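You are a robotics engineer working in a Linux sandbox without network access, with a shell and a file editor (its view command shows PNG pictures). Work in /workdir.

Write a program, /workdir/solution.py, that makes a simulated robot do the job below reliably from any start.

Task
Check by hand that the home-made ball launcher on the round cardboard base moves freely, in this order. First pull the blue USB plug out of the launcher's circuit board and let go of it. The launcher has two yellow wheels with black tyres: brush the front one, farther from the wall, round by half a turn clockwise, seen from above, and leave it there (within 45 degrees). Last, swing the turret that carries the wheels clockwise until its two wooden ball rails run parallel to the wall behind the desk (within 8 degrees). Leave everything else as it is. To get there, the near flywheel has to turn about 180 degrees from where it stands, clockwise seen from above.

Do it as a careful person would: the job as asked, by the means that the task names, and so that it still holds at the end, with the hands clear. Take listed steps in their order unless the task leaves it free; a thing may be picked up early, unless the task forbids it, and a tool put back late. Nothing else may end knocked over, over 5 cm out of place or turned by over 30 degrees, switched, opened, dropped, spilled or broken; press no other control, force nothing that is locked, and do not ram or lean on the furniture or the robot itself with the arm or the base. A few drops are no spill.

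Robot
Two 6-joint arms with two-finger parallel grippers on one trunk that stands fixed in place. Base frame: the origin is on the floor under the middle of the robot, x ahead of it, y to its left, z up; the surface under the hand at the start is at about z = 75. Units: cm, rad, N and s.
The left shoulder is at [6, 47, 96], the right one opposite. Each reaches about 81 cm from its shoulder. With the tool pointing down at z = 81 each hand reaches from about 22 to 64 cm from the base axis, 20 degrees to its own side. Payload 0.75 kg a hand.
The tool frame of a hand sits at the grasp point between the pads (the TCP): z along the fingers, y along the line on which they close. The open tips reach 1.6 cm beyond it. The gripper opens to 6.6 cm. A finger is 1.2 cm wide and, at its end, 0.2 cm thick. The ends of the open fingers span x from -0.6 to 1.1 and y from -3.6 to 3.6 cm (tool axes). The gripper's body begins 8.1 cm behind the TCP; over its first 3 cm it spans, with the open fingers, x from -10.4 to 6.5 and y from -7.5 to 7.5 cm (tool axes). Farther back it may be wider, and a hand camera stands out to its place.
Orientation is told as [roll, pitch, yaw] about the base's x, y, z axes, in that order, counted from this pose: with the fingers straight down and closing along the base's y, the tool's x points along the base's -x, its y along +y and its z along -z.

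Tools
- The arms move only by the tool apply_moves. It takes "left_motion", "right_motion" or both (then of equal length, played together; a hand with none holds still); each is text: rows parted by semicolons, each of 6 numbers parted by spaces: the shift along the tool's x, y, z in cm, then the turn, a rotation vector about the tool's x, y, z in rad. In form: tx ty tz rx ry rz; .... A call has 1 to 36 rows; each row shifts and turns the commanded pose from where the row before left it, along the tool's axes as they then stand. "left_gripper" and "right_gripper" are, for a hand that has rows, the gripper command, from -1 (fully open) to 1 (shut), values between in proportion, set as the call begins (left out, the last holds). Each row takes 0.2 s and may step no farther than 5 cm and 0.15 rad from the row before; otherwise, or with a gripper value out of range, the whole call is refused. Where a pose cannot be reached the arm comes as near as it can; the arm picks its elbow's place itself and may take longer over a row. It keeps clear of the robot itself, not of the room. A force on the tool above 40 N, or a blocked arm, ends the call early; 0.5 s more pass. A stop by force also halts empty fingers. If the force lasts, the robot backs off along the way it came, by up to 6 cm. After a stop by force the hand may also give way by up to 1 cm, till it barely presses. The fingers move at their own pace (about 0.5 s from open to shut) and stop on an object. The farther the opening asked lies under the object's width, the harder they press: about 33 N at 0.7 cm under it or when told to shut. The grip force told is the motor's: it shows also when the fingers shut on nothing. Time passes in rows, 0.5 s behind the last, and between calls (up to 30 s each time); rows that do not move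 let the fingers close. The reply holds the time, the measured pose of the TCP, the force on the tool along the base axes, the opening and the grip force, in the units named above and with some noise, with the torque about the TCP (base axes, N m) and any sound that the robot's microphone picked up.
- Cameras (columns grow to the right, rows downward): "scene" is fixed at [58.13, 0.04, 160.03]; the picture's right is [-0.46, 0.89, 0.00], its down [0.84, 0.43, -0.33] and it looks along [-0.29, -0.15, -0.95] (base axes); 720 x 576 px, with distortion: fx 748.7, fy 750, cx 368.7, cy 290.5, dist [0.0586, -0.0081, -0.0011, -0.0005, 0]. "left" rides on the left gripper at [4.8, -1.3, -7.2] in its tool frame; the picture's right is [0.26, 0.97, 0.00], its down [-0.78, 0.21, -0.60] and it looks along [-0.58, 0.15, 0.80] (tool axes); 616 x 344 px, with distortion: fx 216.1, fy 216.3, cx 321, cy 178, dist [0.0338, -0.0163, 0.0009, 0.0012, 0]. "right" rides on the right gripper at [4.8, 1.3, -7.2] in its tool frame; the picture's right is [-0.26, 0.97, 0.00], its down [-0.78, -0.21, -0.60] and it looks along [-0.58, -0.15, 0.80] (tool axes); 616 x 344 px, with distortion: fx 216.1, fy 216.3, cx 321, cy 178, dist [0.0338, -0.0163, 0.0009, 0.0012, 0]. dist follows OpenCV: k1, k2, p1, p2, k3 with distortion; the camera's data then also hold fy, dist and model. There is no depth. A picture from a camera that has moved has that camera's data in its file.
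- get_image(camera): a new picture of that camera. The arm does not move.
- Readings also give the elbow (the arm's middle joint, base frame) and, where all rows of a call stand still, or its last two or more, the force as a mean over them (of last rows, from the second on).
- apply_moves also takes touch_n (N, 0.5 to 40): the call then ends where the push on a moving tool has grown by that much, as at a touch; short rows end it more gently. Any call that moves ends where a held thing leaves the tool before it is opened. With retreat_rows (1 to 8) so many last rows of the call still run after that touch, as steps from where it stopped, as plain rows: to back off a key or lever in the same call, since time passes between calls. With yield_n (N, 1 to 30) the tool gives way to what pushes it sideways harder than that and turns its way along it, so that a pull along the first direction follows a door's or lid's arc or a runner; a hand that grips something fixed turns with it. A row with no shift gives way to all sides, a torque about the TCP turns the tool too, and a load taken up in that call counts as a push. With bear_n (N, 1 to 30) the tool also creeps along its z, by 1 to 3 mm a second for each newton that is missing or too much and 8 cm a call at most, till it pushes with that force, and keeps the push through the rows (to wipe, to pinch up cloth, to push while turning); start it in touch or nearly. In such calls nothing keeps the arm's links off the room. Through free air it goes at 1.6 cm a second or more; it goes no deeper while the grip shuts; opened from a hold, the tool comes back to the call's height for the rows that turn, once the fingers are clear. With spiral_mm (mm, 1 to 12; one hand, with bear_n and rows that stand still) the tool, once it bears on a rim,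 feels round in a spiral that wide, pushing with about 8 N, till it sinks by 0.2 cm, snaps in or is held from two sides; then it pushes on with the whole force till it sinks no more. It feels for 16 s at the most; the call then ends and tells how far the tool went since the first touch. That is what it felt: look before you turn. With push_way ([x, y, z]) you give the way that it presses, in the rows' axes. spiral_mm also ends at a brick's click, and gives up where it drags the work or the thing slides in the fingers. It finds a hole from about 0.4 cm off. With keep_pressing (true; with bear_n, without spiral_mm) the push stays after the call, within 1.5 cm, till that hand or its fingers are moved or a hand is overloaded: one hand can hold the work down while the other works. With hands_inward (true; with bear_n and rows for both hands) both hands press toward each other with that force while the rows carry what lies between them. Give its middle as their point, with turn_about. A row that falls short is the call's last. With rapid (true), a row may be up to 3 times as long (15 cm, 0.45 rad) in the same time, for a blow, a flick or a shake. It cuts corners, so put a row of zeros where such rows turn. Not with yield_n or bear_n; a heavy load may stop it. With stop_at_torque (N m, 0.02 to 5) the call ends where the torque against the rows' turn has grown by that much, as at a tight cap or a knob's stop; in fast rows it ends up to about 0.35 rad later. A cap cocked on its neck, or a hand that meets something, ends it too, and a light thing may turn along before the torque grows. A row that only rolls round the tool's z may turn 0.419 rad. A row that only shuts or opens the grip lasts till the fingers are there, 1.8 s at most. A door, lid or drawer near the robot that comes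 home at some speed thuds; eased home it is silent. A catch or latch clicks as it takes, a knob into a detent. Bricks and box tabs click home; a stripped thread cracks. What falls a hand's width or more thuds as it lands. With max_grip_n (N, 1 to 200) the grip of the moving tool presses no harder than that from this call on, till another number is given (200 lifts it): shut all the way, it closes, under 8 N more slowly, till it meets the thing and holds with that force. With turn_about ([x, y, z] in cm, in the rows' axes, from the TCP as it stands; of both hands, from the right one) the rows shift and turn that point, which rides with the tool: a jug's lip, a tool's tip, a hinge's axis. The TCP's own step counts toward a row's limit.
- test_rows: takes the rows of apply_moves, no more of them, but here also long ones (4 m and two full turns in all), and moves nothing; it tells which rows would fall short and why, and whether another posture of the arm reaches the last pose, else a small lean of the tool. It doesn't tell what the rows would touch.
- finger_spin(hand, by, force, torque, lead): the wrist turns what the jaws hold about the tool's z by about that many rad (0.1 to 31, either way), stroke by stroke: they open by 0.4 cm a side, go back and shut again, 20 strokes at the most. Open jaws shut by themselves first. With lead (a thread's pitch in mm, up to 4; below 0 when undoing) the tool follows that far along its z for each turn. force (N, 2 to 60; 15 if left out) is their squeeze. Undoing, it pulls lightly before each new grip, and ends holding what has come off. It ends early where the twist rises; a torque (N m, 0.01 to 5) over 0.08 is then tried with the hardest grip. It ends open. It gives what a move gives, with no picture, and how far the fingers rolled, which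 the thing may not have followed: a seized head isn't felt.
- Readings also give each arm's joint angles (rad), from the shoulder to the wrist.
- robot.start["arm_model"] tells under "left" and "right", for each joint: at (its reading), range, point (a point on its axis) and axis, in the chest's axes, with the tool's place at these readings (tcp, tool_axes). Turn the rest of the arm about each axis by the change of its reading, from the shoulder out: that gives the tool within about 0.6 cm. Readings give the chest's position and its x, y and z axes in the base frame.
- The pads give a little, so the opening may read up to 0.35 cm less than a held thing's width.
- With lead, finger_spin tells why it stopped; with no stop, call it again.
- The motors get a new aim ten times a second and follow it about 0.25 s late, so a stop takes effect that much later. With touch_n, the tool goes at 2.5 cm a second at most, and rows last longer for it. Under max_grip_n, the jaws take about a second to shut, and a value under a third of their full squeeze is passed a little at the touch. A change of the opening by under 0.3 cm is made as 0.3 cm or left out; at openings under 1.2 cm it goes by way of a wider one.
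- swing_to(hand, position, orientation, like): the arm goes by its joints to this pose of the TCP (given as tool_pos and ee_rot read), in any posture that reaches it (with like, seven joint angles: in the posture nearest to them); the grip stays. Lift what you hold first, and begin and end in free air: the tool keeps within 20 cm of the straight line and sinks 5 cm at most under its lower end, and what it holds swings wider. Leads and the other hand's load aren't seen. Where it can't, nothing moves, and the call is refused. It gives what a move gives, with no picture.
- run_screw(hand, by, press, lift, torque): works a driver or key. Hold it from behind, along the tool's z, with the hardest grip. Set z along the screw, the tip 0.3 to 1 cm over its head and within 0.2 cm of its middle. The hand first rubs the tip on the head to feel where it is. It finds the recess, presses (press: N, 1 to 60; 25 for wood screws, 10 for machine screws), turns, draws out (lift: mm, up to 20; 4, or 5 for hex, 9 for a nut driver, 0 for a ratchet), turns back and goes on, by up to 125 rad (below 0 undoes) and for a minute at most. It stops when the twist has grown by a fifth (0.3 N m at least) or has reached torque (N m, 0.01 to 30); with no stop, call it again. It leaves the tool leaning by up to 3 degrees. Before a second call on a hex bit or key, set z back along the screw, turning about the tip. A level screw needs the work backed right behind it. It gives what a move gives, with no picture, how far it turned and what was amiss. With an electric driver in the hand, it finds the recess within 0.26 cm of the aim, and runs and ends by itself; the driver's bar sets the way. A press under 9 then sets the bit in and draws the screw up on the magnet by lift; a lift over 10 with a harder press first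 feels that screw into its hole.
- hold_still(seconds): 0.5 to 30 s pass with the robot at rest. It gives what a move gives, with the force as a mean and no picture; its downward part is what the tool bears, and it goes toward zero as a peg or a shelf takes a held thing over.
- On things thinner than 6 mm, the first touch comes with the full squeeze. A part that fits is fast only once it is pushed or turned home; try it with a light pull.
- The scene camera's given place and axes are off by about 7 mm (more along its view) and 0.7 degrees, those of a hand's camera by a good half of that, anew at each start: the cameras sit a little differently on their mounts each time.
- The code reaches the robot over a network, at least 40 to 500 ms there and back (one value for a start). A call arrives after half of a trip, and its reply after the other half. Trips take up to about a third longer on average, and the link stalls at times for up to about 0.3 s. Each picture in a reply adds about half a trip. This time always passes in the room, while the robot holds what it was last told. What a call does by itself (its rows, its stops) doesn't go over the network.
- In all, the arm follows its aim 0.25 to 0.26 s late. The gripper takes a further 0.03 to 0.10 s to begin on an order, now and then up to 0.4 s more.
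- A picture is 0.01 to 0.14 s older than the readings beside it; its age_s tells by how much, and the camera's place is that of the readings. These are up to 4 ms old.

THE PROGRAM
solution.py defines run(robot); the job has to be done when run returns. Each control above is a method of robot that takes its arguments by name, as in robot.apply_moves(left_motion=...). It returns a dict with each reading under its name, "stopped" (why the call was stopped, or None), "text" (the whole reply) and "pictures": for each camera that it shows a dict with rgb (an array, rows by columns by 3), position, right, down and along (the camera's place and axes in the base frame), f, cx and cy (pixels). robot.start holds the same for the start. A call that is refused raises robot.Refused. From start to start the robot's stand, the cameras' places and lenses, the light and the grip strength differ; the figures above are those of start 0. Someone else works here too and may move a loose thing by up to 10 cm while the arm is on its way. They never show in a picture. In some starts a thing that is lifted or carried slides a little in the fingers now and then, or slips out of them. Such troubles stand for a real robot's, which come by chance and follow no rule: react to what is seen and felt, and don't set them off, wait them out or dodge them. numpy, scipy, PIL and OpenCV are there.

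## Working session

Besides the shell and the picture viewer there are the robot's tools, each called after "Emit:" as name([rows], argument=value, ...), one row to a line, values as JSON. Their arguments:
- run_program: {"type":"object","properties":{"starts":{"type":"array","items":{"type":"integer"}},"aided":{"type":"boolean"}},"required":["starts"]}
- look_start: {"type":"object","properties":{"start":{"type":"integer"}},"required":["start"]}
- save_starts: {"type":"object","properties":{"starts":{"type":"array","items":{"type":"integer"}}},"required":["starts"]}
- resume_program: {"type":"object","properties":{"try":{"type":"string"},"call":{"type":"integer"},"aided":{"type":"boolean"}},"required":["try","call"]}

Start 0 reads:
time: 0.0
left_tool_pos: [28.5, 5.63, 105.76]
left_ee_rot: [0.011, 0.005, 0.0]
left_ft_force: [0.6, 0.5, 0.6]
left_wrist_torque: [0.0, 0.01, -0.01]
left_gripper_width: 6.59
left_finger_force: 0.1
left_joint angles: [1.073, 0.421, 0.0, 0.99, 0.0, 1.744, 1.072]
left_elbow: [14.51, 31.5, 120.91]
right_tool_pos: [38.39, -26.54, 106.27]
right_ee_rot: [-0.002, 0.008, 0.002]
right_ft_force: [0.5, -0.3, 1.2]
right_wrist_torque: [-0.02, 0.07, -0.01]
right_gripper_width: 6.59
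right_finger_force: 0.1
right_joint angles: [0.562, 0.086, 0.0, 1.456, 0.003, 1.609, 0.56]
right_elbow: [13.2, -42.49, 125.42]
chest position: [0.01, 0.0, 96.02]
chest axes: [[1.0, -0.0002, 0.0], [0.0002, 1.0, 0.0], [0.0, 0.0, 1.0]]
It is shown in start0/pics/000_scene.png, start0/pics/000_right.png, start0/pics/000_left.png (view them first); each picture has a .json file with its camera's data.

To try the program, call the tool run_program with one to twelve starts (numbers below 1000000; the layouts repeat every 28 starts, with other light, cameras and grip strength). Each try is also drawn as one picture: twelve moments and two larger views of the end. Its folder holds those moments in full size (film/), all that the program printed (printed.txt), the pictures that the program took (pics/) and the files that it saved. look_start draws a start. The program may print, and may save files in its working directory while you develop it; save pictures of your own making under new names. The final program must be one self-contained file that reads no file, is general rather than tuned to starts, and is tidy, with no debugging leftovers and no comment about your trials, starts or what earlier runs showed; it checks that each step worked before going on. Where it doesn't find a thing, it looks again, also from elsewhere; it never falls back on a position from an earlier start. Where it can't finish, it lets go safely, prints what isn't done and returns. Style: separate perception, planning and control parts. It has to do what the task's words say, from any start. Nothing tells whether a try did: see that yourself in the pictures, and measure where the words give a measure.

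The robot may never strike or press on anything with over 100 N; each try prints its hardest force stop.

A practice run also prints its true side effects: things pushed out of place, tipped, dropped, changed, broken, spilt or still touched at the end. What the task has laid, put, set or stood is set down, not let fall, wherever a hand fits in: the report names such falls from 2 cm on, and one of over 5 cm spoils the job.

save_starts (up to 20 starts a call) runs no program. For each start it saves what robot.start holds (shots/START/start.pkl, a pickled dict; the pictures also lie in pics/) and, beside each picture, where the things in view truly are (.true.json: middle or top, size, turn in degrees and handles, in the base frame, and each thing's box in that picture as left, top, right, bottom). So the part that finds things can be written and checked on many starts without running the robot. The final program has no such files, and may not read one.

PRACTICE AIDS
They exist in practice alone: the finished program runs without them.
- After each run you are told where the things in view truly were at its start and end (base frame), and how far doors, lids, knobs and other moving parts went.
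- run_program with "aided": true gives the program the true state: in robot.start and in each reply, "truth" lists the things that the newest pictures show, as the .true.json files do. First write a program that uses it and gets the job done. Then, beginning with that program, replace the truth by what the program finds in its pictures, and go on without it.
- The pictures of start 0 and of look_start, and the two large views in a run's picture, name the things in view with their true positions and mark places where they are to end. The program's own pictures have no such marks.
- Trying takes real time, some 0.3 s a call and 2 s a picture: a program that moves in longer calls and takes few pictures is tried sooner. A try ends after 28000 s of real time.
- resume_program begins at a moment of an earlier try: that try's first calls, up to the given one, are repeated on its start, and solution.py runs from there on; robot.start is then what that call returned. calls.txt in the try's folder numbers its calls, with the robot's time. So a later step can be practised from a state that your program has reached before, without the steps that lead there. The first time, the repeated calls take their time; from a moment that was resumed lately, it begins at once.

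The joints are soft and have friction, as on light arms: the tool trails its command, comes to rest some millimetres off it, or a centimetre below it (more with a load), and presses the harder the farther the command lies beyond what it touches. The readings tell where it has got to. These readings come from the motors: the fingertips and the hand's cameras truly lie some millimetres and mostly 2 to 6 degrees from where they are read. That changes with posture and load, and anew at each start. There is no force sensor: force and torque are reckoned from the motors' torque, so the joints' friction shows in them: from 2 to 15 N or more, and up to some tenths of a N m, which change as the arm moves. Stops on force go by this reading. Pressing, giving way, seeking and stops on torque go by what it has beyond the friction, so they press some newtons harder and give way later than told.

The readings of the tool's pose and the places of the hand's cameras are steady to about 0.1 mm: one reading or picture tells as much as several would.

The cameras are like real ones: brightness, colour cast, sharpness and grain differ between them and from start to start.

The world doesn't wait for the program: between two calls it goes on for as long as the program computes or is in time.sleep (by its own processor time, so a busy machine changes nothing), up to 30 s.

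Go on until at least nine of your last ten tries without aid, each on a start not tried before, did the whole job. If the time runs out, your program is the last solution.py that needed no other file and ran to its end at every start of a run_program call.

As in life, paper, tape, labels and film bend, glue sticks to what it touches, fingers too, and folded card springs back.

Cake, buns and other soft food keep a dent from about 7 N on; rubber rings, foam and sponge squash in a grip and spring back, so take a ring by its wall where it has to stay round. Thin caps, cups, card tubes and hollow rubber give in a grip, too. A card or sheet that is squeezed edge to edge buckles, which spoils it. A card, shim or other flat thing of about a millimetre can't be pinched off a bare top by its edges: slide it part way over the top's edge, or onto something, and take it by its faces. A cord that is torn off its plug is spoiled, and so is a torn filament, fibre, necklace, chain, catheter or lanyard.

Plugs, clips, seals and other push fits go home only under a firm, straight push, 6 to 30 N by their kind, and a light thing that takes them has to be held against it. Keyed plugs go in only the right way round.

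```bash
cd /workdir; ls -laR . | head -50; cat start0/pics/*.json; nproc; free -g; python3 -V; pip list 2>/dev/null
```

```text
.:
total 16
drwxr-xr-x  4 agent agent 4096 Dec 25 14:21 .
drwxr-xr-x 22 root  root  4096 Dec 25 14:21 ..
drwxr-xr-x  2 agent agent 4096 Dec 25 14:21 pics
drwxr-xr-x  3 agent agent 4096 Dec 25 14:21 start0

./pics:
total 8
drwxr-xr-x 2 agent agent 4096 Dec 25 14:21 .
drwxr-xr-x 4 agent agent 4096 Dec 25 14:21 ..

./start0:
total 12
drwxr-xr-x 3 agent agent 4096 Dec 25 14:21 .
drwxr-xr-x 4 agent agent 4096 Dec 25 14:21 ..
drwxr-xr-x 2 agent agent 4096 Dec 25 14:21 pics

./start0/pics:
total 1360
drwxr-xr-x 2 agent agent   4096 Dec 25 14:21 .
drwxr-xr-x 3 agent agent   4096 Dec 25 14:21 ..
-rw-r--r-- 1 agent agent    271 Jan  1  1970 000_left.json
-rw-r--r-- 1 agent agent 329668 Jan  1  1970 000_left.png
-rw-r--r-- 1 agent agent    277 Jan  1  1970 000_right.json
-rw-r--r-- 1 agent agent 348839 Jan  1  1970 000_right.png
-rw-r--r-- 1 agent agent    275 Jan  1  1970 000_scene.json
-rw-r--r-- 1 agent agent 685138 Jan  1  1970 000_scene.png
{"position": [23.7, 4.26, 113.08], "right": [-0.2559, 0.9667, 0.0106], "down": [0.779, 0.1997, 0.5943], "along": [0.5724, 0.1603, -0.8042], "f": 216.1, "cx": 321.0, "cy": 178.0, "fy": 216.3, "dist": [0.0338, -0.0163, 0.0009, 0.0012, 0], "model": "radial", "age_s": 0.043}{"position": [33.62, -25.24, 113.53], "right": [0.2551, 0.9669, -0.0059], "down": [0.7811, -0.2025, 0.5906], "along": [0.5698, -0.1553, -0.8069], "f": 216.1, "cx": 321.0, "cy": 178.0, "fy": 216.3, "dist": [0.0338, -0.0163, 0.0009, 0.0012, 0], "model": "radial", "age_s": 0.046}{"position": [58.13, 0.04, 160.03], "right": [-0.4593, 0.8883, 0.0], "down": [0.8397, 0.4342, -0.3261], "along": [-0.2896, -0.1498, -0.9453], "f": 748.7, "cx": 368.7, "cy": 290.5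, "fy": 750.0, "dist": [0.0586, -0.0081, -0.0011, -0.0005, 0], "model": "radial", "age_s": 0.077}2
               total        used        free      shared  buff/cache   available
Mem:               3           0           3           0           0           3
Swap:              0           0           0
Python 3.13.15
```

View /workdir/start0/pics/000_scene.png

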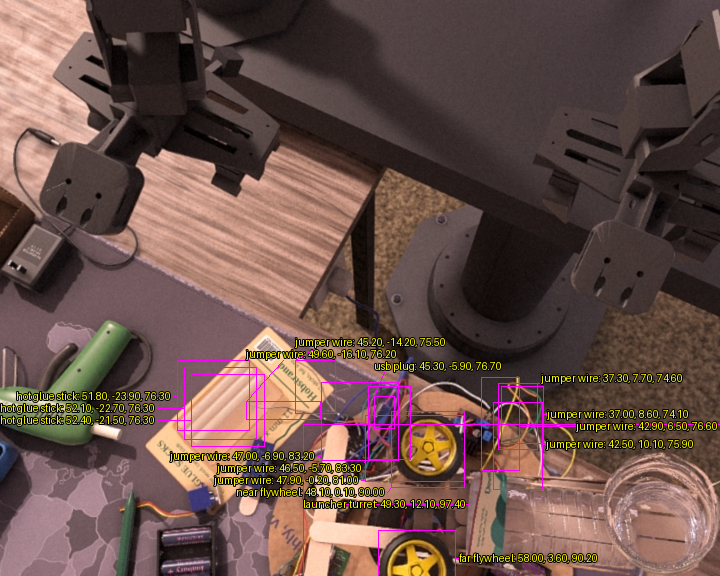

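View /workdir/start0/pics/000_right.png

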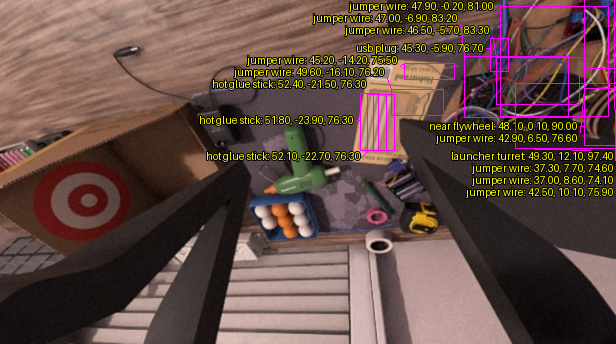

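View /workdir/start0/pics/000_left.png

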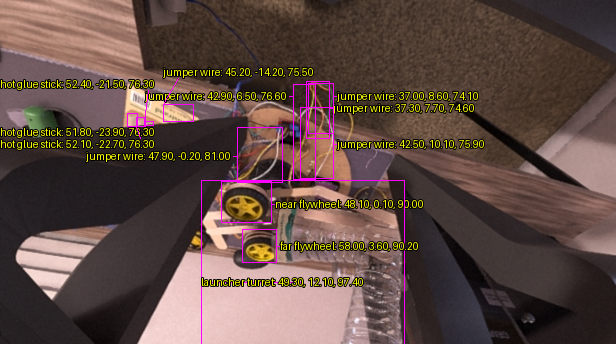

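Emit:
save_starts(starts=[0,1,2,3,4,5,6,7,8,9,10,11,12,13,14,15,16,17,18,19])

```text
shots/0: start.pkl, pics/000_scene.true.json, pics/000_right.true.json, pics/000_left.true.json
shots/1: start.pkl, pics/000_scene.true.json, pics/000_right.true.json, pics/000_left.true.json
shots/2: start.pkl, pics/000_scene.true.json, pics/000_right.true.json, pics/000_left.true.json
shots/3: start.pkl, pics/000_scene.true.json, pics/000_right.true.json, pics/000_left.true.json
shots/4: start.pkl, pics/000_scene.true.json, pics/000_right.true.json, pics/000_left.true.json
shots/5: start.pkl, pics/000_scene.true.json, pics/000_right.true.json, pics/000_left.true.json
shots/6: start.pkl, pics/000_scene.true.json, pics/000_right.true.json, pics/000_left.true.json
shots/7: start.pkl, pics/000_scene.true.json, pics/000_right.true.json, pics/000_left.true.json
shots/8: start.pkl, pics/000_scene.true.json, pics/000_right.true.json, pics/000_left.true.json
shots/9: start.pkl, pics/000_scene.true.json, pics/000_right.true.json, pics/000_left.true.json
shots/10: start.pkl, pics/000_scene.true.json, pics/000_right.true.json, pics/000_left.true.json
shots/11: start.pkl, pics/000_scene.true.json, pics/000_right.true.json, pics/000_left.true.json
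shots/12: start.pkl, pics/000_scene.true.json, pics/000_right.true.json, pics/000_left.true.json
shots/13: start.pkl, pics/000_scene.true.json, pics/000_right.true.json, pics/000_left.true.json
shots/14: start.pkl, pics/000_scene.true.json, pics/000_right.true.json, pics/000_left.true.json
shots/15: start.pkl, pics/000_scene.true.json, pics/000_right.true.json, pics/000_left.true.json
shots/16: start.pkl, pics/000_scene.true.json, pics/000_right.true.json, pics/000_left.true.json
shots/17: start.pkl, pics/000_scene.true.json, pics/000_right.true.json, pics/000_left.true.json
shots/18: start.pkl, pics/000_scene.true.json, pics/000_right.true.json, pics/000_left.true.json
shots/19: start.pkl, pics/000_scene.true.json, pics/000_right.true.json, pics/000_left.true.json
```

Emit:
save_starts(starts=[20,21,22,23,24,25,26,27])

```text
shots/20: start.pkl, pics/000_scene.true.json, pics/000_right.true.json, pics/000_left.true.json
shots/21: start.pkl, pics/000_scene.true.json, pics/000_right.true.json, pics/000_left.true.json
shots/22: start.pkl, pics/000_scene.true.json, pics/000_right.true.json, pics/000_left.true.json
shots/23: start.pkl, pics/000_scene.true.json, pics/000_right.true.json, pics/000_left.true.json
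shots/24: start.pkl, pics/000_scene.true.json, pics/000_right.true.json, pics/000_left.true.json
shots/25: start.pkl, pics/000_scene.true.json, pics/000_right.true.json, pics/000_left.true.json
shots/26: start.pkl, pics/000_scene.true.json, pics/000_right.true.json, pics/000_left.true.json
shots/27: start.pkl, pics/000_scene.true.json, pics/000_right.true.json, pics/000_left.true.json
```

```bash
cd /workdir; ls -R shots/0; cat shots/0/pics/000_scene.true.json; echo; python3 -c "
import pickle
s=pickle.load(open('shots/0/start.pkl','rb'))
for k,v in s.items():
    if k=='pictures':
        for c,p in v.items(): print(c,{a:(b if a!='rgb' else b.shape) for a,b in p.items()})
    else: print(k,':',v)
"
```

```text
shots/0:
pics
start.pkl

shots/0/pics:
000_left.json
000_left.png
000_left.true.json
000_right.json
000_right.png
000_right.true.json
000_scene.json
000_scene.png
000_scene.true.json
{"time_s": 0.0, "things": [{"name": "usb plug", "centre": [45.3, -5.9, 76.7], "size": [1.4, 1.2, 4.4], "yaw": -90.0, "tilt": 90, "foot_top_z": [76.2, 77.3], "box": [374, 396, 394, 428]}, {"name": "near flywheel", "centre": [48.1, 0.1, 90.0], "moves": "turns", "axis": [0.0, 0.0, 1.0], "pivot": [48.1, 0.1, 90.0], "now": -0.0, "shut_open": [0.0, 360.0], "box": [391, 411, 464, 487]}, {"name": "launcher turret", "centre": [49.3, 12.1, 97.4], "handles": [[50.7, -8.1, 88.1]], "moves": "turns", "axis": [0.0, 0.0, 1.0], "pivot": [54.6, 2.9, 84.8], "now": 20.0, "shut_open": [0.0, 30.0], "box": [303, 424, 728, 589]}, {"name": "jumper wire", "centre": [46.5, -5.7, 83.3], "corners": [[49.0, -1.0, 85.3], [49.0, -1.0, 85.3], [43.8, -6.9, 83.5], [45.3, -7.0, 84.6]], "top_z": 85.4, "box": [368, 386, 410, 459]}, {"name": "jumper wire", "centre": [47.0, -6.9, 83.2], "corners": [[52.6, -9.4, 78.0], [49.9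, -1.9, 85.6], [43.5, -5.6, 85.7], [45.7, -9.0, 81.8]], "top_z": 86.5, "box": [321, 382, 398, 460]}, {"name": "jumper wire", "centre": [47.9, -0.2, 81.0], "corners": [[52.4, -4.1, 79.4], [41.4, 2.1, 77.4], [41.4, 2.1, 77.4], [52.4, -4.3, 77.4]], "top_z": 82.9, "box": [365, 415, 464, 481]}, {"name": "jumper wire", "centre": [37.3, 7.7, 74.6], "corners": [[42.5, 7.0, 76.5], [41.5, 8.6, 76.8], [34.4, 9.0, 72.7], [34.2, 5.8, 72.1]], "top_z": 76.8, "box": [498, 383, 537, 449]}, {"name": "jumper wire", "centre": [42.9, 6.5, 76.6], "corners": [[51.9, 7.9, 77.4], [51.9, 7.9, 77.4], [33.8, 6.0, 74.2], [33.8, 6.0, 74.2]], "top_z": 77.4, "box": [481, 377, 519, 470]}, {"name": "hot glue stick", "centre": [51.8, -23.9, 76.3], "size": [10.0, 1.1, 1.1], "yaw": -16.0, "tilt": 15, "foot_top_z": [75.7, 77.0], "box": [177, 360, 249, 430]}, {"name": "hot glue stick", "centre": [52.1, -22.7, 76.3], "size": [10.0, 1.1, 1.1], "yaw": -16.0, "tilt": 15, "foot_top_z": [75.7, 77.0], "box": [184, 367, 256, 439]}, {"name": "jumper wire", "centre": [37.0, 8.6, 74.1], "corners": [[41.8, 7.0, 76.3], [39.7, 9.1, 76.0], [34.2, 9.1, 72.4], [35.0, 5.5, 72.3]], "top_z": 76.3, "box": [501, 386, 543, 443]}, {"name": "hot glue stick", "centre": [52.4, -21.5, 76.3], "size": [10.0, 1.1, 1.1], "yaw": -16.0, "tilt": 15, "foot_top_z": [75.7, 77.0], "box": [191, 374, 264, 446]}, {"name": "far flywheel", "centre": [58.0, 3.6, 90.2], "moves": "turns", "axis": [0.0, 0.0, 1.0], "pivot": [58.0, 3.6, 90.2], "now": -0.0, "shut_open": [0.0, 360.0], "box": [378, 530, 455, 586]}, {"name": "jumper wire", "centre": [42.5, 10.1, 75.9], "corners": [[51.2, 11.0, 76.7], [51.2, 11.0, 76.7], [37.3, 8.2, 75.5], [38.9, 5.2, 76.3]], "top_z": 76.7, "box": [493, 402, 542, 489]}, {"name": "jumper wire", "centre": [49.6, -16.1, 76.2], "corners":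 [[50.8, -20.1, 76.5], [48.5, -12.0, 75.7], [48.5, -12.0, 75.7], [50.8, -20.1, 76.5]], "top_z": 76.9, "box": [246, 401, 320, 419]}, {"name": "jumper wire", "centre": [45.2, -14.2, 75.5], "corners": [[47.2, -10.9, 75.7], [47.2, -10.9, 75.7], [44.0, -17.8, 75.5], [44.0, -17.8, 75.5]], "top_z": 75.7, "box": [295, 360, 335, 413]}]}
stopped : None
text : time: 0.0
left_tool_pos: [28.5, 5.63, 105.76]
left_ee_rot: [0.011, 0.005, 0.0]
left_ft_force: [0.6, 0.5, 0.6]
left_wrist_torque: [0.0, 0.01, -0.01]
left_gripper_width: 6.59
left_finger_force: 0.1
left_joint angles: [1.073, 0.421, 0.0, 0.99, 0.0, 1.744, 1.072]
left_elbow: [14.51, 31.5, 120.91]
right_tool_pos: [38.39, -26.54, 106.27]
right_ee_rot: [-0.002, 0.008, 0.002]
right_ft_force: [0.5, -0.3, 1.2]
right_wrist_torque: [-0.02, 0.07, -0.01]
right_gripper_width: 6.59
right_finger_force: 0.1
right_joint angles: [0.562, 0.086, 0.0, 1.456, 0.003, 1.609, 0.56]
right_elbow: [13.2, -42.49, 125.42]
chest position: [0.01, 0.0, 96.02]
chest axes: [[1.0, -0.0002, 0.0], [0.0002, 1.0, 0.0], [0.0, 0.0, 1.0]]
time : 0.0
left_tool_pos : [28.5, 5.63, 105.76]
left_ee_rot : [0.011, 0.005, 0.0]
left_ft_force : [0.6, 0.5, 0.6]
left_wrist_torque : [0.0, 0.01, -0.01]
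left_gripper_width : 6.59
left_finger_force : 0.1
left_joint angles : [1.073, 0.421, 0.0, 0.99, 0.0, 1.744, 1.072]
left_elbow : [14.51, 31.5, 120.91]
right_tool_pos : [38.39, -26.54, 106.27]
right_ee_rot : [-0.002, 0.008, 0.002]
right_ft_force : [0.5, -0.3, 1.2]
right_wrist_torque : [-0.02, 0.07, -0.01]
right_gripper_width : 6.59
right_finger_force : 0.1
right_joint angles : [0.562, 0.086, 0.0, 1.456, 0.003, 1.609, 0.56]
right_elbow : [13.2, -42.49, 125.42]
chest position : [0.01, 0.0, 96.02]
chest axes : [[1.0, -0.0002, 0.0], [0.0002, 1.0, 0.0], [0.0, 0.0, 1.0]]
scene {'position': array([5.8130e+01, 4.0000e-02, 1.6003e+02]), 'right': array([-0.4593,  0.8883,  0.    ]), 'down': array([ 0.8397,  0.4342, -0.3261]), 'along': array([-0.2896, -0.1498, -0.9453]), 'f': 748.7, 'cx': 368.7, 'cy': 290.5, 'fy': 750.0, 'dist': array([ 0.0586, -0.0081, -0.0011, -0.0005,  0.    ]), 'model': 'radial', 'age_s': 0.077, 'rgb': (576, 720, 3)}
right {'position': array([ 33.62, -25.24, 113.53]), 'right': array([ 0.2551,  0.9669, -0.0059]), 'down': array([ 0.7811, -0.2025,  0.5906]), 'along': array([ 0.5698, -0.1553, -0.8069]), 'f': 216.1, 'cx': 321.0, 'cy': 178.0, 'fy': 216.3, 'dist': array([ 0.0338, -0.0163,  0.0009,  0.0012,  0.    ]), 'model': 'radial', 'age_s': 0.046, 'rgb': (344, 616, 3)}
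left {'position': array([ 23.7 ,   4.26, 113.08]), 'right': array([-0.2559,  0.9667,  0.0106]), 'down': array([0.779 , 0.1997, 0.5943]), 'along': array([ 0.5724,  0.1603, -0.8042]), 'f': 216.1, 'cx': 321.0, 'cy': 178.0, 'fy': 216.3, 'dist': array([ 0.0338, -0.0163,  0.0009,  0.0012,  0.    ]), 'model': 'radial', 'age_s': 0.043, 'rgb': (344, 616, 3)}
arm_model : {'left': {'at': [1.07285, 0.42097, 0.0, 0.9896, -0.00017, 1.74323, 1.07233], 'range': [[-3.05433, 3.05433], [-1.81514, 1.22173], [0.0, 0.0], [0.03491, 3.10669], [-3.05433, 3.05433], [-1.8326, 2.19911], [-3.05433, 3.05433]], 'point': [[6.0, 47.0, -4.8], [6.0, 47.0, 0.0], [6.0, 47.0, 0.0], [14.45, 31.45, 24.95], [23.88, 14.11, 28.14], [28.6, 5.43, 29.73], [28.54, 5.55, 19.26]], 'axis': [[0.0, 0.0, -1.0], [0.8786, 0.4776, 0.0], [0.0, 0.0, 0.0], [0.8786, 0.4776, 0.0], [-0.4715, 0.8673, -0.1596], [0.8786, 0.4776, 0.0002], [0.0057, -0.0108, 0.9999]], 'slides': [False, False, False, False, False, False, False], 'tcp': [28.49, 5.65, 9.76], 'tool_axes': [[-1.0, -0.0003, 0.0049], [-0.0002, 0.9999, 0.0108], [-0.0049, 0.0108, -0.9999]]}, 'right': {'at': [0.56252, 0.0857, 0.0, 1.45613, 0.00297, 1.6085, 0.5606], 'range': [[-3.05433, 3.05433], [-1.81514, 1.22173], [0.0, 0.0], [0.03491, 3.10669], [-3.05433, 3.05433], [-1.8326, 2.19911], [-3.05433, 3.05433]], 'point': [[6.0, -47.0, -4.81], [6.0, -47.0, 0.0], [6.0, -47.0, 0.0], [13.19, -42.47, 29.38], [30.1, -31.81, 29.96], [38.56, -26.48, 30.25], [38.47, -26.5, 19.77]], 'axis': [[0.0, 0.0, 1.0], [-0.5333, 0.846, 0.0], [0.0, 0.0, 0.0], [-0.5333, 0.846, 0.0], [0.8456, 0.533, 0.0288], [-0.5333, 0.8459, 0.0029], [-0.009, -0.0022, -1.0]], 'slides': [False, False, False, False, False, False, False], 'tcp': [38.39, -26.52, 10.27], 'tool_axes': [[-1.0, -0.0011, 0.0082], [-0.0011, 1.0, -0.0022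], [-0.0082, -0.0022, -1.0]]}}
```

View /workdir/shots/0/pics/000_scene.png

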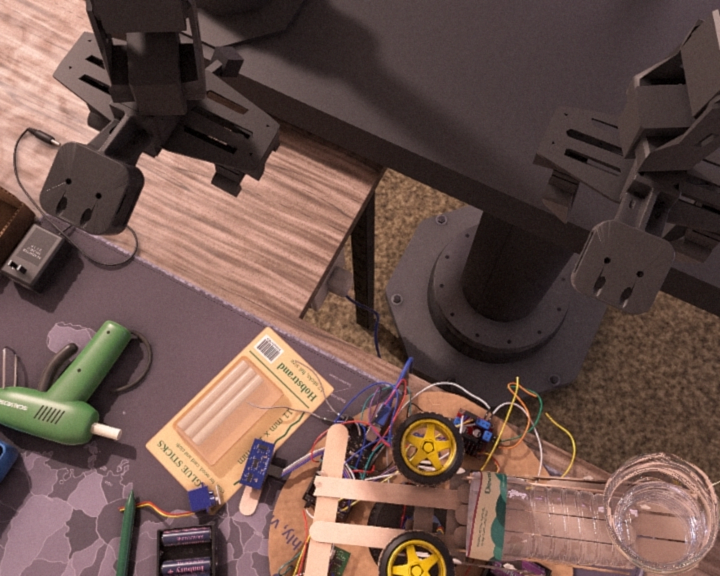

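```bash
cd /workdir; mkdir -p v; cat > /workdir/tools.py <<'E'
import cv2, numpy as np, json, pickle
def load(s): return pickle.load(open(f'/workdir/shots/{s}/start.pkl','rb'))
def truth(s):
    d={}
    for c in ('left','right','scene'):
        for t in json.load(open(f'/workdir/shots/{s}/pics/000_{c}.true.json'))['things']:
            d[t['name']]=t
    return d
def montage(ims,cols,path):
    h=max(i.shape[0] for i in ims); w=max(i.shape[1] for i in ims)
    rows=(len(ims)+cols-1)//cols
    M=np.zeros((rows*h,cols*w,3),np.uint8)
    for k,i in enumerate(ims):
        M[k//cols*h:k//cols*h+i.shape[0],k%cols*w:k%cols*w+i.shape[1]]=i
    cv2.imwrite(path,M[:,:,::-1])
E
python3 -c "
from tools import *
im=load(0)['pictures']['scene']['rgb']
cv2.imwrite('v/a.png',cv2.resize(im[330:576,230:600],None,fx=4,fy=4,interpolation=cv2.INTER_CUBIC)[:,:,::-1])
ims=[]
for s in range(28):
    S=load(s);T=truth(s)
    i=cv2.resize(S['pictures']['scene']['rgb'],None,fx=.6,fy=.6,interpolation=cv2.INTER_AREA).copy()
    cv2.putText(i,str(s),(5,25),0,1,(255,255,0),2);ims.append(i)
    g=lambda n,k:T.get(n,{}).get(k)
    print(s,'plug',g('usb plug','centre'),g('usb plug','yaw'),'near',g('near flywheel','centre'),g('near flywheel','now'),'far',g('far flywheel','centre'),'tur',g('launcher turret','pivot'),g('launcher turret','now'),g('launcher turret','shut_open'),g('launcher turret','handles'),S['left_tool_pos'],S['right_tool_pos'],S['pictures']['scene']['position'])
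montage(ims[:12],4,'v/m1.png');montage(ims[12:],4,'v/m2.png')
"
```

```text
0 plug [45.3, -5.9, 76.7] -90.0 near [48.1, 0.1, 90.0] -0.0 far [58.0, 3.6, 90.2] tur [54.6, 2.9, 84.8] 20.0 [0.0, 30.0] [[50.7, -8.1, 88.1]] [28.5, 5.63, 105.76] [38.39, -26.54, 106.27] [5.8130e+01 4.0000e-02 1.6003e+02]
1 plug [50.3, -5.9, 76.7] -90.0 near [53.1, 0.1, 90.0] -0.0 far [63.0, 3.6, 90.2] tur [59.6, 2.9, 84.8] 20.0 [0.0, 30.0] [[55.7, -8.1, 88.1]] [33.13, 12.47, 101.17] [30.65, -17.67, 107.09] [ 56.6   -9.26 161.44]
2 plug [50.3, -0.9, 76.7] -90.0 near [53.1, 5.1, 90.0] -0.0 far [63.0, 8.6, 90.2] tur [59.6, 7.9, 84.8] 20.0 [0.0, 30.0] [[55.7, -3.1, 88.1]] [32.98, 12.8, 101.12] [32.68, -13.64, 101.24] [ 35.15   7.63 163.01]
3 plug [45.3, -5.9, 76.7] -90.0 near [48.1, 0.1, 90.0] -0.0 far [58.0, 3.6, 90.2] tur [54.6, 2.9, 84.8] 20.0 [0.0, 30.0] [[50.7, -8.1, 88.1]] [33.9, 10.14, 101.14] [36.21, -20.93, 104.13] [ 24.47  -7.7  162.51]
4 plug [50.3, -5.9, 76.7] -90.0 near [53.1, 0.1, 90.0] -0.0 far [63.0, 3.6, 90.2] tur [59.6, 2.9, 84.8] 20.0 [0.0, 30.0] [[55.7, -8.1, 88.1]] [33.78, 10.51, 101.15] [42.99, -29.35, 103.59] [ 61.41  -0.67 161.58]
5 plug [50.3, -0.9, 76.7] -90.0 near [53.1, 5.1, 90.0] -0.0 far [63.0, 8.6, 90.2] tur [59.6, 7.9, 84.8] 20.0 [0.0, 30.0] [[55.7, -3.1, 88.1]] [32.03, 15.15, 103.63] [30.94, -17.28, 106.54] [ 46.79 -13.18 162.02]
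6 plug [45.3, -5.9, 76.7] -90.0 near [48.1, 0.1, 90.0] -0.0 far None tur [54.6, 2.9, 84.8] 20.0 [0.0, 30.0] [[50.7, -8.1, 88.1]] [26.85, 11.05, 107.57] [42.19, -25.32, 101.18] [ 20.64 -15.82 161.69]
7 plug [50.3, -5.9, 76.7] -90.0 near [53.1, 0.1, 90.0] -0.0 far [63.0, 3.6, 90.2] tur [59.6, 2.9, 84.8] 20.0 [0.0, 30.0] [[55.7, -8.1, 88.1]] [33.28, 12.11, 101.11] [32.11, -14.91, 104.9] [ 17.61   1.73 159.92]
8 plug [50.3, -0.9, 76.7] -90.0 near [53.1, 5.1, 90.0] -0.0 far [63.0, 8.7, 90.2] tur [59.6, 7.9, 84.8] 20.0 [0.0, 30.0] [[55.7, -3.1, 88.1]] [33.73, 10.93, 104.01] [26.7, -11.24, 107.47] [ 69.63   9.11 194.39]
9 plug [45.3, -5.9, 76.7] -90.0 near [48.1, 0.1, 90.0] -0.0 far [58.0, 3.6, 90.2] tur [54.6, 2.9, 84.8] 20.0 [0.0, 30.0] [[50.7, -8.1, 88.1]] [33.09, 12.67, 103.46] [31.21, -16.84, 105.98] [ 59.03   2.31 159.56]
10 plug [50.3, -5.9, 76.7] -90.0 near [53.1, 0.1, 90.0] -0.0 far [63.0, 3.7, 90.2] tur [59.6, 2.9, 84.8] 20.0 [0.0, 30.0] [[55.7, -8.1, 88.1]] [33.44, 11.73, 104.21] [26.14, -12.55, 107.6] [ 46.71 -19.45 161.32]
11 plug [50.3, -0.9, 76.7] -90.0 near [53.1, 5.1, 90.0] -0.0 far [63.0, 8.6, 90.2] tur [59.6, 7.9, 84.8] 20.0 [0.0, 30.0] [[55.7, -3.1, 88.1]] [32.53, 14.02, 101.22] [27.5, -9.07, 105.38] [ 44.95   6.19 164.04]
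12 plug [50.3, -5.9, 76.7] -90.0 near [53.1, 0.1, 90.0] -0.0 far None tur [59.6, 2.9, 84.8] 20.0 [0.0, 30.0] [[55.7, -8.1, 88.1]] [27.9, 7.86, 106.47] [31.66, -15.97, 104.84] [ 62.73  -9.75 159.65]
13 plug [50.3, -0.9, 76.7] -90.0 near [53.1, 5.1, 90.0] -0.0 far None tur [59.6, 7.9, 84.8] 20.0 [0.0, 30.0] [[55.7, -3.1, 88.1]] [31.32, 16.52, 111.25] [33.05, -12.59, 101.17] [ 59.03   2.3  161.11]
14 plug [50.3, -5.9, 76.7] -90.0 near [53.1, 0.1, 90.0] -0.0 far [63.0, 3.6, 90.2] tur [59.6, 2.9, 84.8] 20.0 [0.0, 30.0] [[55.7, -8.1, 88.1]] [33.81, 10.46, 104.19] [30.82, -17.53, 112.26] [ 37.46   8.3  163.37]
15 plug [50.3, -0.9, 76.7] -90.0 near [53.1, 5.1, 90.0] -0.0 far [63.0, 8.6, 90.2] tur [59.6, 7.9, 84.8] 20.0 [0.0, 30.0] [[55.7, -3.1, 88.1]] [26.69, 11.49, 108.05] [26.6, -11.59, 108.19] [ 61.14 -10.47 159.19]
16 plug [50.3, -5.9, 76.7] -90.0 near [53.1, 0.1, 90.0] -0.0 far [63.0, 3.6, 90.2] tur [59.6, 2.9, 84.8] 20.0 [0.0, 30.0] [[55.7, -8.1, 88.1]] [32.87, 13.16, 104.13] [31.16, -16.88, 110.65] [ 60.07 -12.08 160.25]
17 plug [50.3, -0.9, 76.7] -90.0 near [53.1, 5.1, 90.0] -0.0 far [63.0, 8.6, 90.2] tur [59.6, 7.9, 84.8] 20.0 [0.0, 30.0] [[55.7, -3.1, 88.1]] [32.77, 13.48, 104.31] [30.91, -17.28, 108.6] [ 57.67   0.89 161.37]
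18 plug [50.3, -5.9, 76.7] -90.0 near [53.1, 0.1, 90.0] -0.0 far None tur [59.6, 2.9, 84.8] 20.0 [0.0, 30.0] [[55.7, -8.1, 88.1]] [26.9, 10.87, 106.38] [35.1, -22.8, 103.93] [ 15.56 -14.4  158.5 ]
19 plug [50.3, -0.9, 76.7] -90.0 near [53.1, 5.1, 90.0] -0.0 far [63.0, 8.6, 90.2] tur [59.6, 7.9, 84.8] 20.0 [0.0, 30.0] [[55.7, -3.1, 88.1]] [33.25, 12.26, 101.11] [32.81, -13.22, 101.18] [ 36.11  13.11 162.62]
20 plug [50.3, -0.9, 76.7] -90.0 near [53.1, 5.1, 90.0] -0.0 far [63.0, 8.7, 90.2] tur [59.6, 7.9, 84.8] 20.0 [0.0, 30.0] [[55.7, -3.1, 88.1]] [33.13, 12.34, 101.2] [27.11, -10.3, 106.33] [ 34.17  17.65 162.39]
21 plug [50.3, -0.9, 76.7] -90.0 near [53.1, 5.1, 90.0] -0.0 far [63.0, 8.6, 90.2] tur [59.6, 7.9, 84.8] 20.0 [0.0, 30.0] [[55.7, -3.1, 88.1]] [33.01, 12.86, 104.93] [27.58, -8.98, 108.81] [ 29.86  21.49 161.04]
22 plug [50.3, -0.9, 76.7] -90.0 near [53.1, 5.1, 90.0] -0.0 far None tur [59.6, 7.9, 84.8] 20.0 [0.0, 30.0] [[55.7, -3.1, 88.1]] [31.19, 16.79, 106.59] [32.74, -13.5, 101.12] [ 26.69   3.32 162.13]
23 plug [50.3, -0.9, 76.7] -90.0 near [53.1, 5.1, 90.0] -0.0 far [63.0, 8.6, 90.2] tur [59.6, 7.9, 84.8] 20.0 [0.0, 30.0] [[55.7, -3.1, 88.1]] [32.02, 15.25, 105.51] [27.19, -9.94, 107.98] [ 63.36  -7.81 159.07]
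24 plug [50.3, -0.9, 76.7] -90.0 near [53.1, 5.1, 90.0] -0.0 far None tur [59.6, 7.9, 84.8] 20.0 [0.0, 30.0] [[55.7, -3.1, 88.1]] [26.43, 12.02, 107.48] [33.63, -11.02, 101.18] [ 57.18 -12.33 159.97]
25 plug [50.3, -0.9, 76.7] -90.0 near [53.1, 5.1, 90.0] -0.0 far [63.0, 8.7, 90.2] tur [59.6, 7.9, 84.8] 20.0 [0.0, 30.0] [[55.7, -3.1, 88.1]] [37.36, 18.84, 101.19] [27.19, -10.17, 107.32] [ 35.24  10.22 163.63]
26 plug [50.3, -0.9, 76.7] -90.0 near [53.1, 5.1, 90.0] -0.0 far [63.0, 8.6, 90.2] tur [59.6, 7.9, 84.8] 20.0 [0.0, 30.0] [[55.7, -3.1, 88.1]] [37.0, 19.61, 103.52] [26.46, -11.87, 108.76] [ 51.72   5.39 163.87]
27 plug [50.3, -0.9, 76.7] -90.0 near [53.1, 5.1, 90.0] -0.0 far None tur [59.6, 7.9, 84.8] 20.0 [0.0, 30.0] [[55.7, -3.1, 88.1]] [33.29, 12.1, 101.17] [37.71, -18.09, 101.22] [ 39.92 -20.61 160.72]
```

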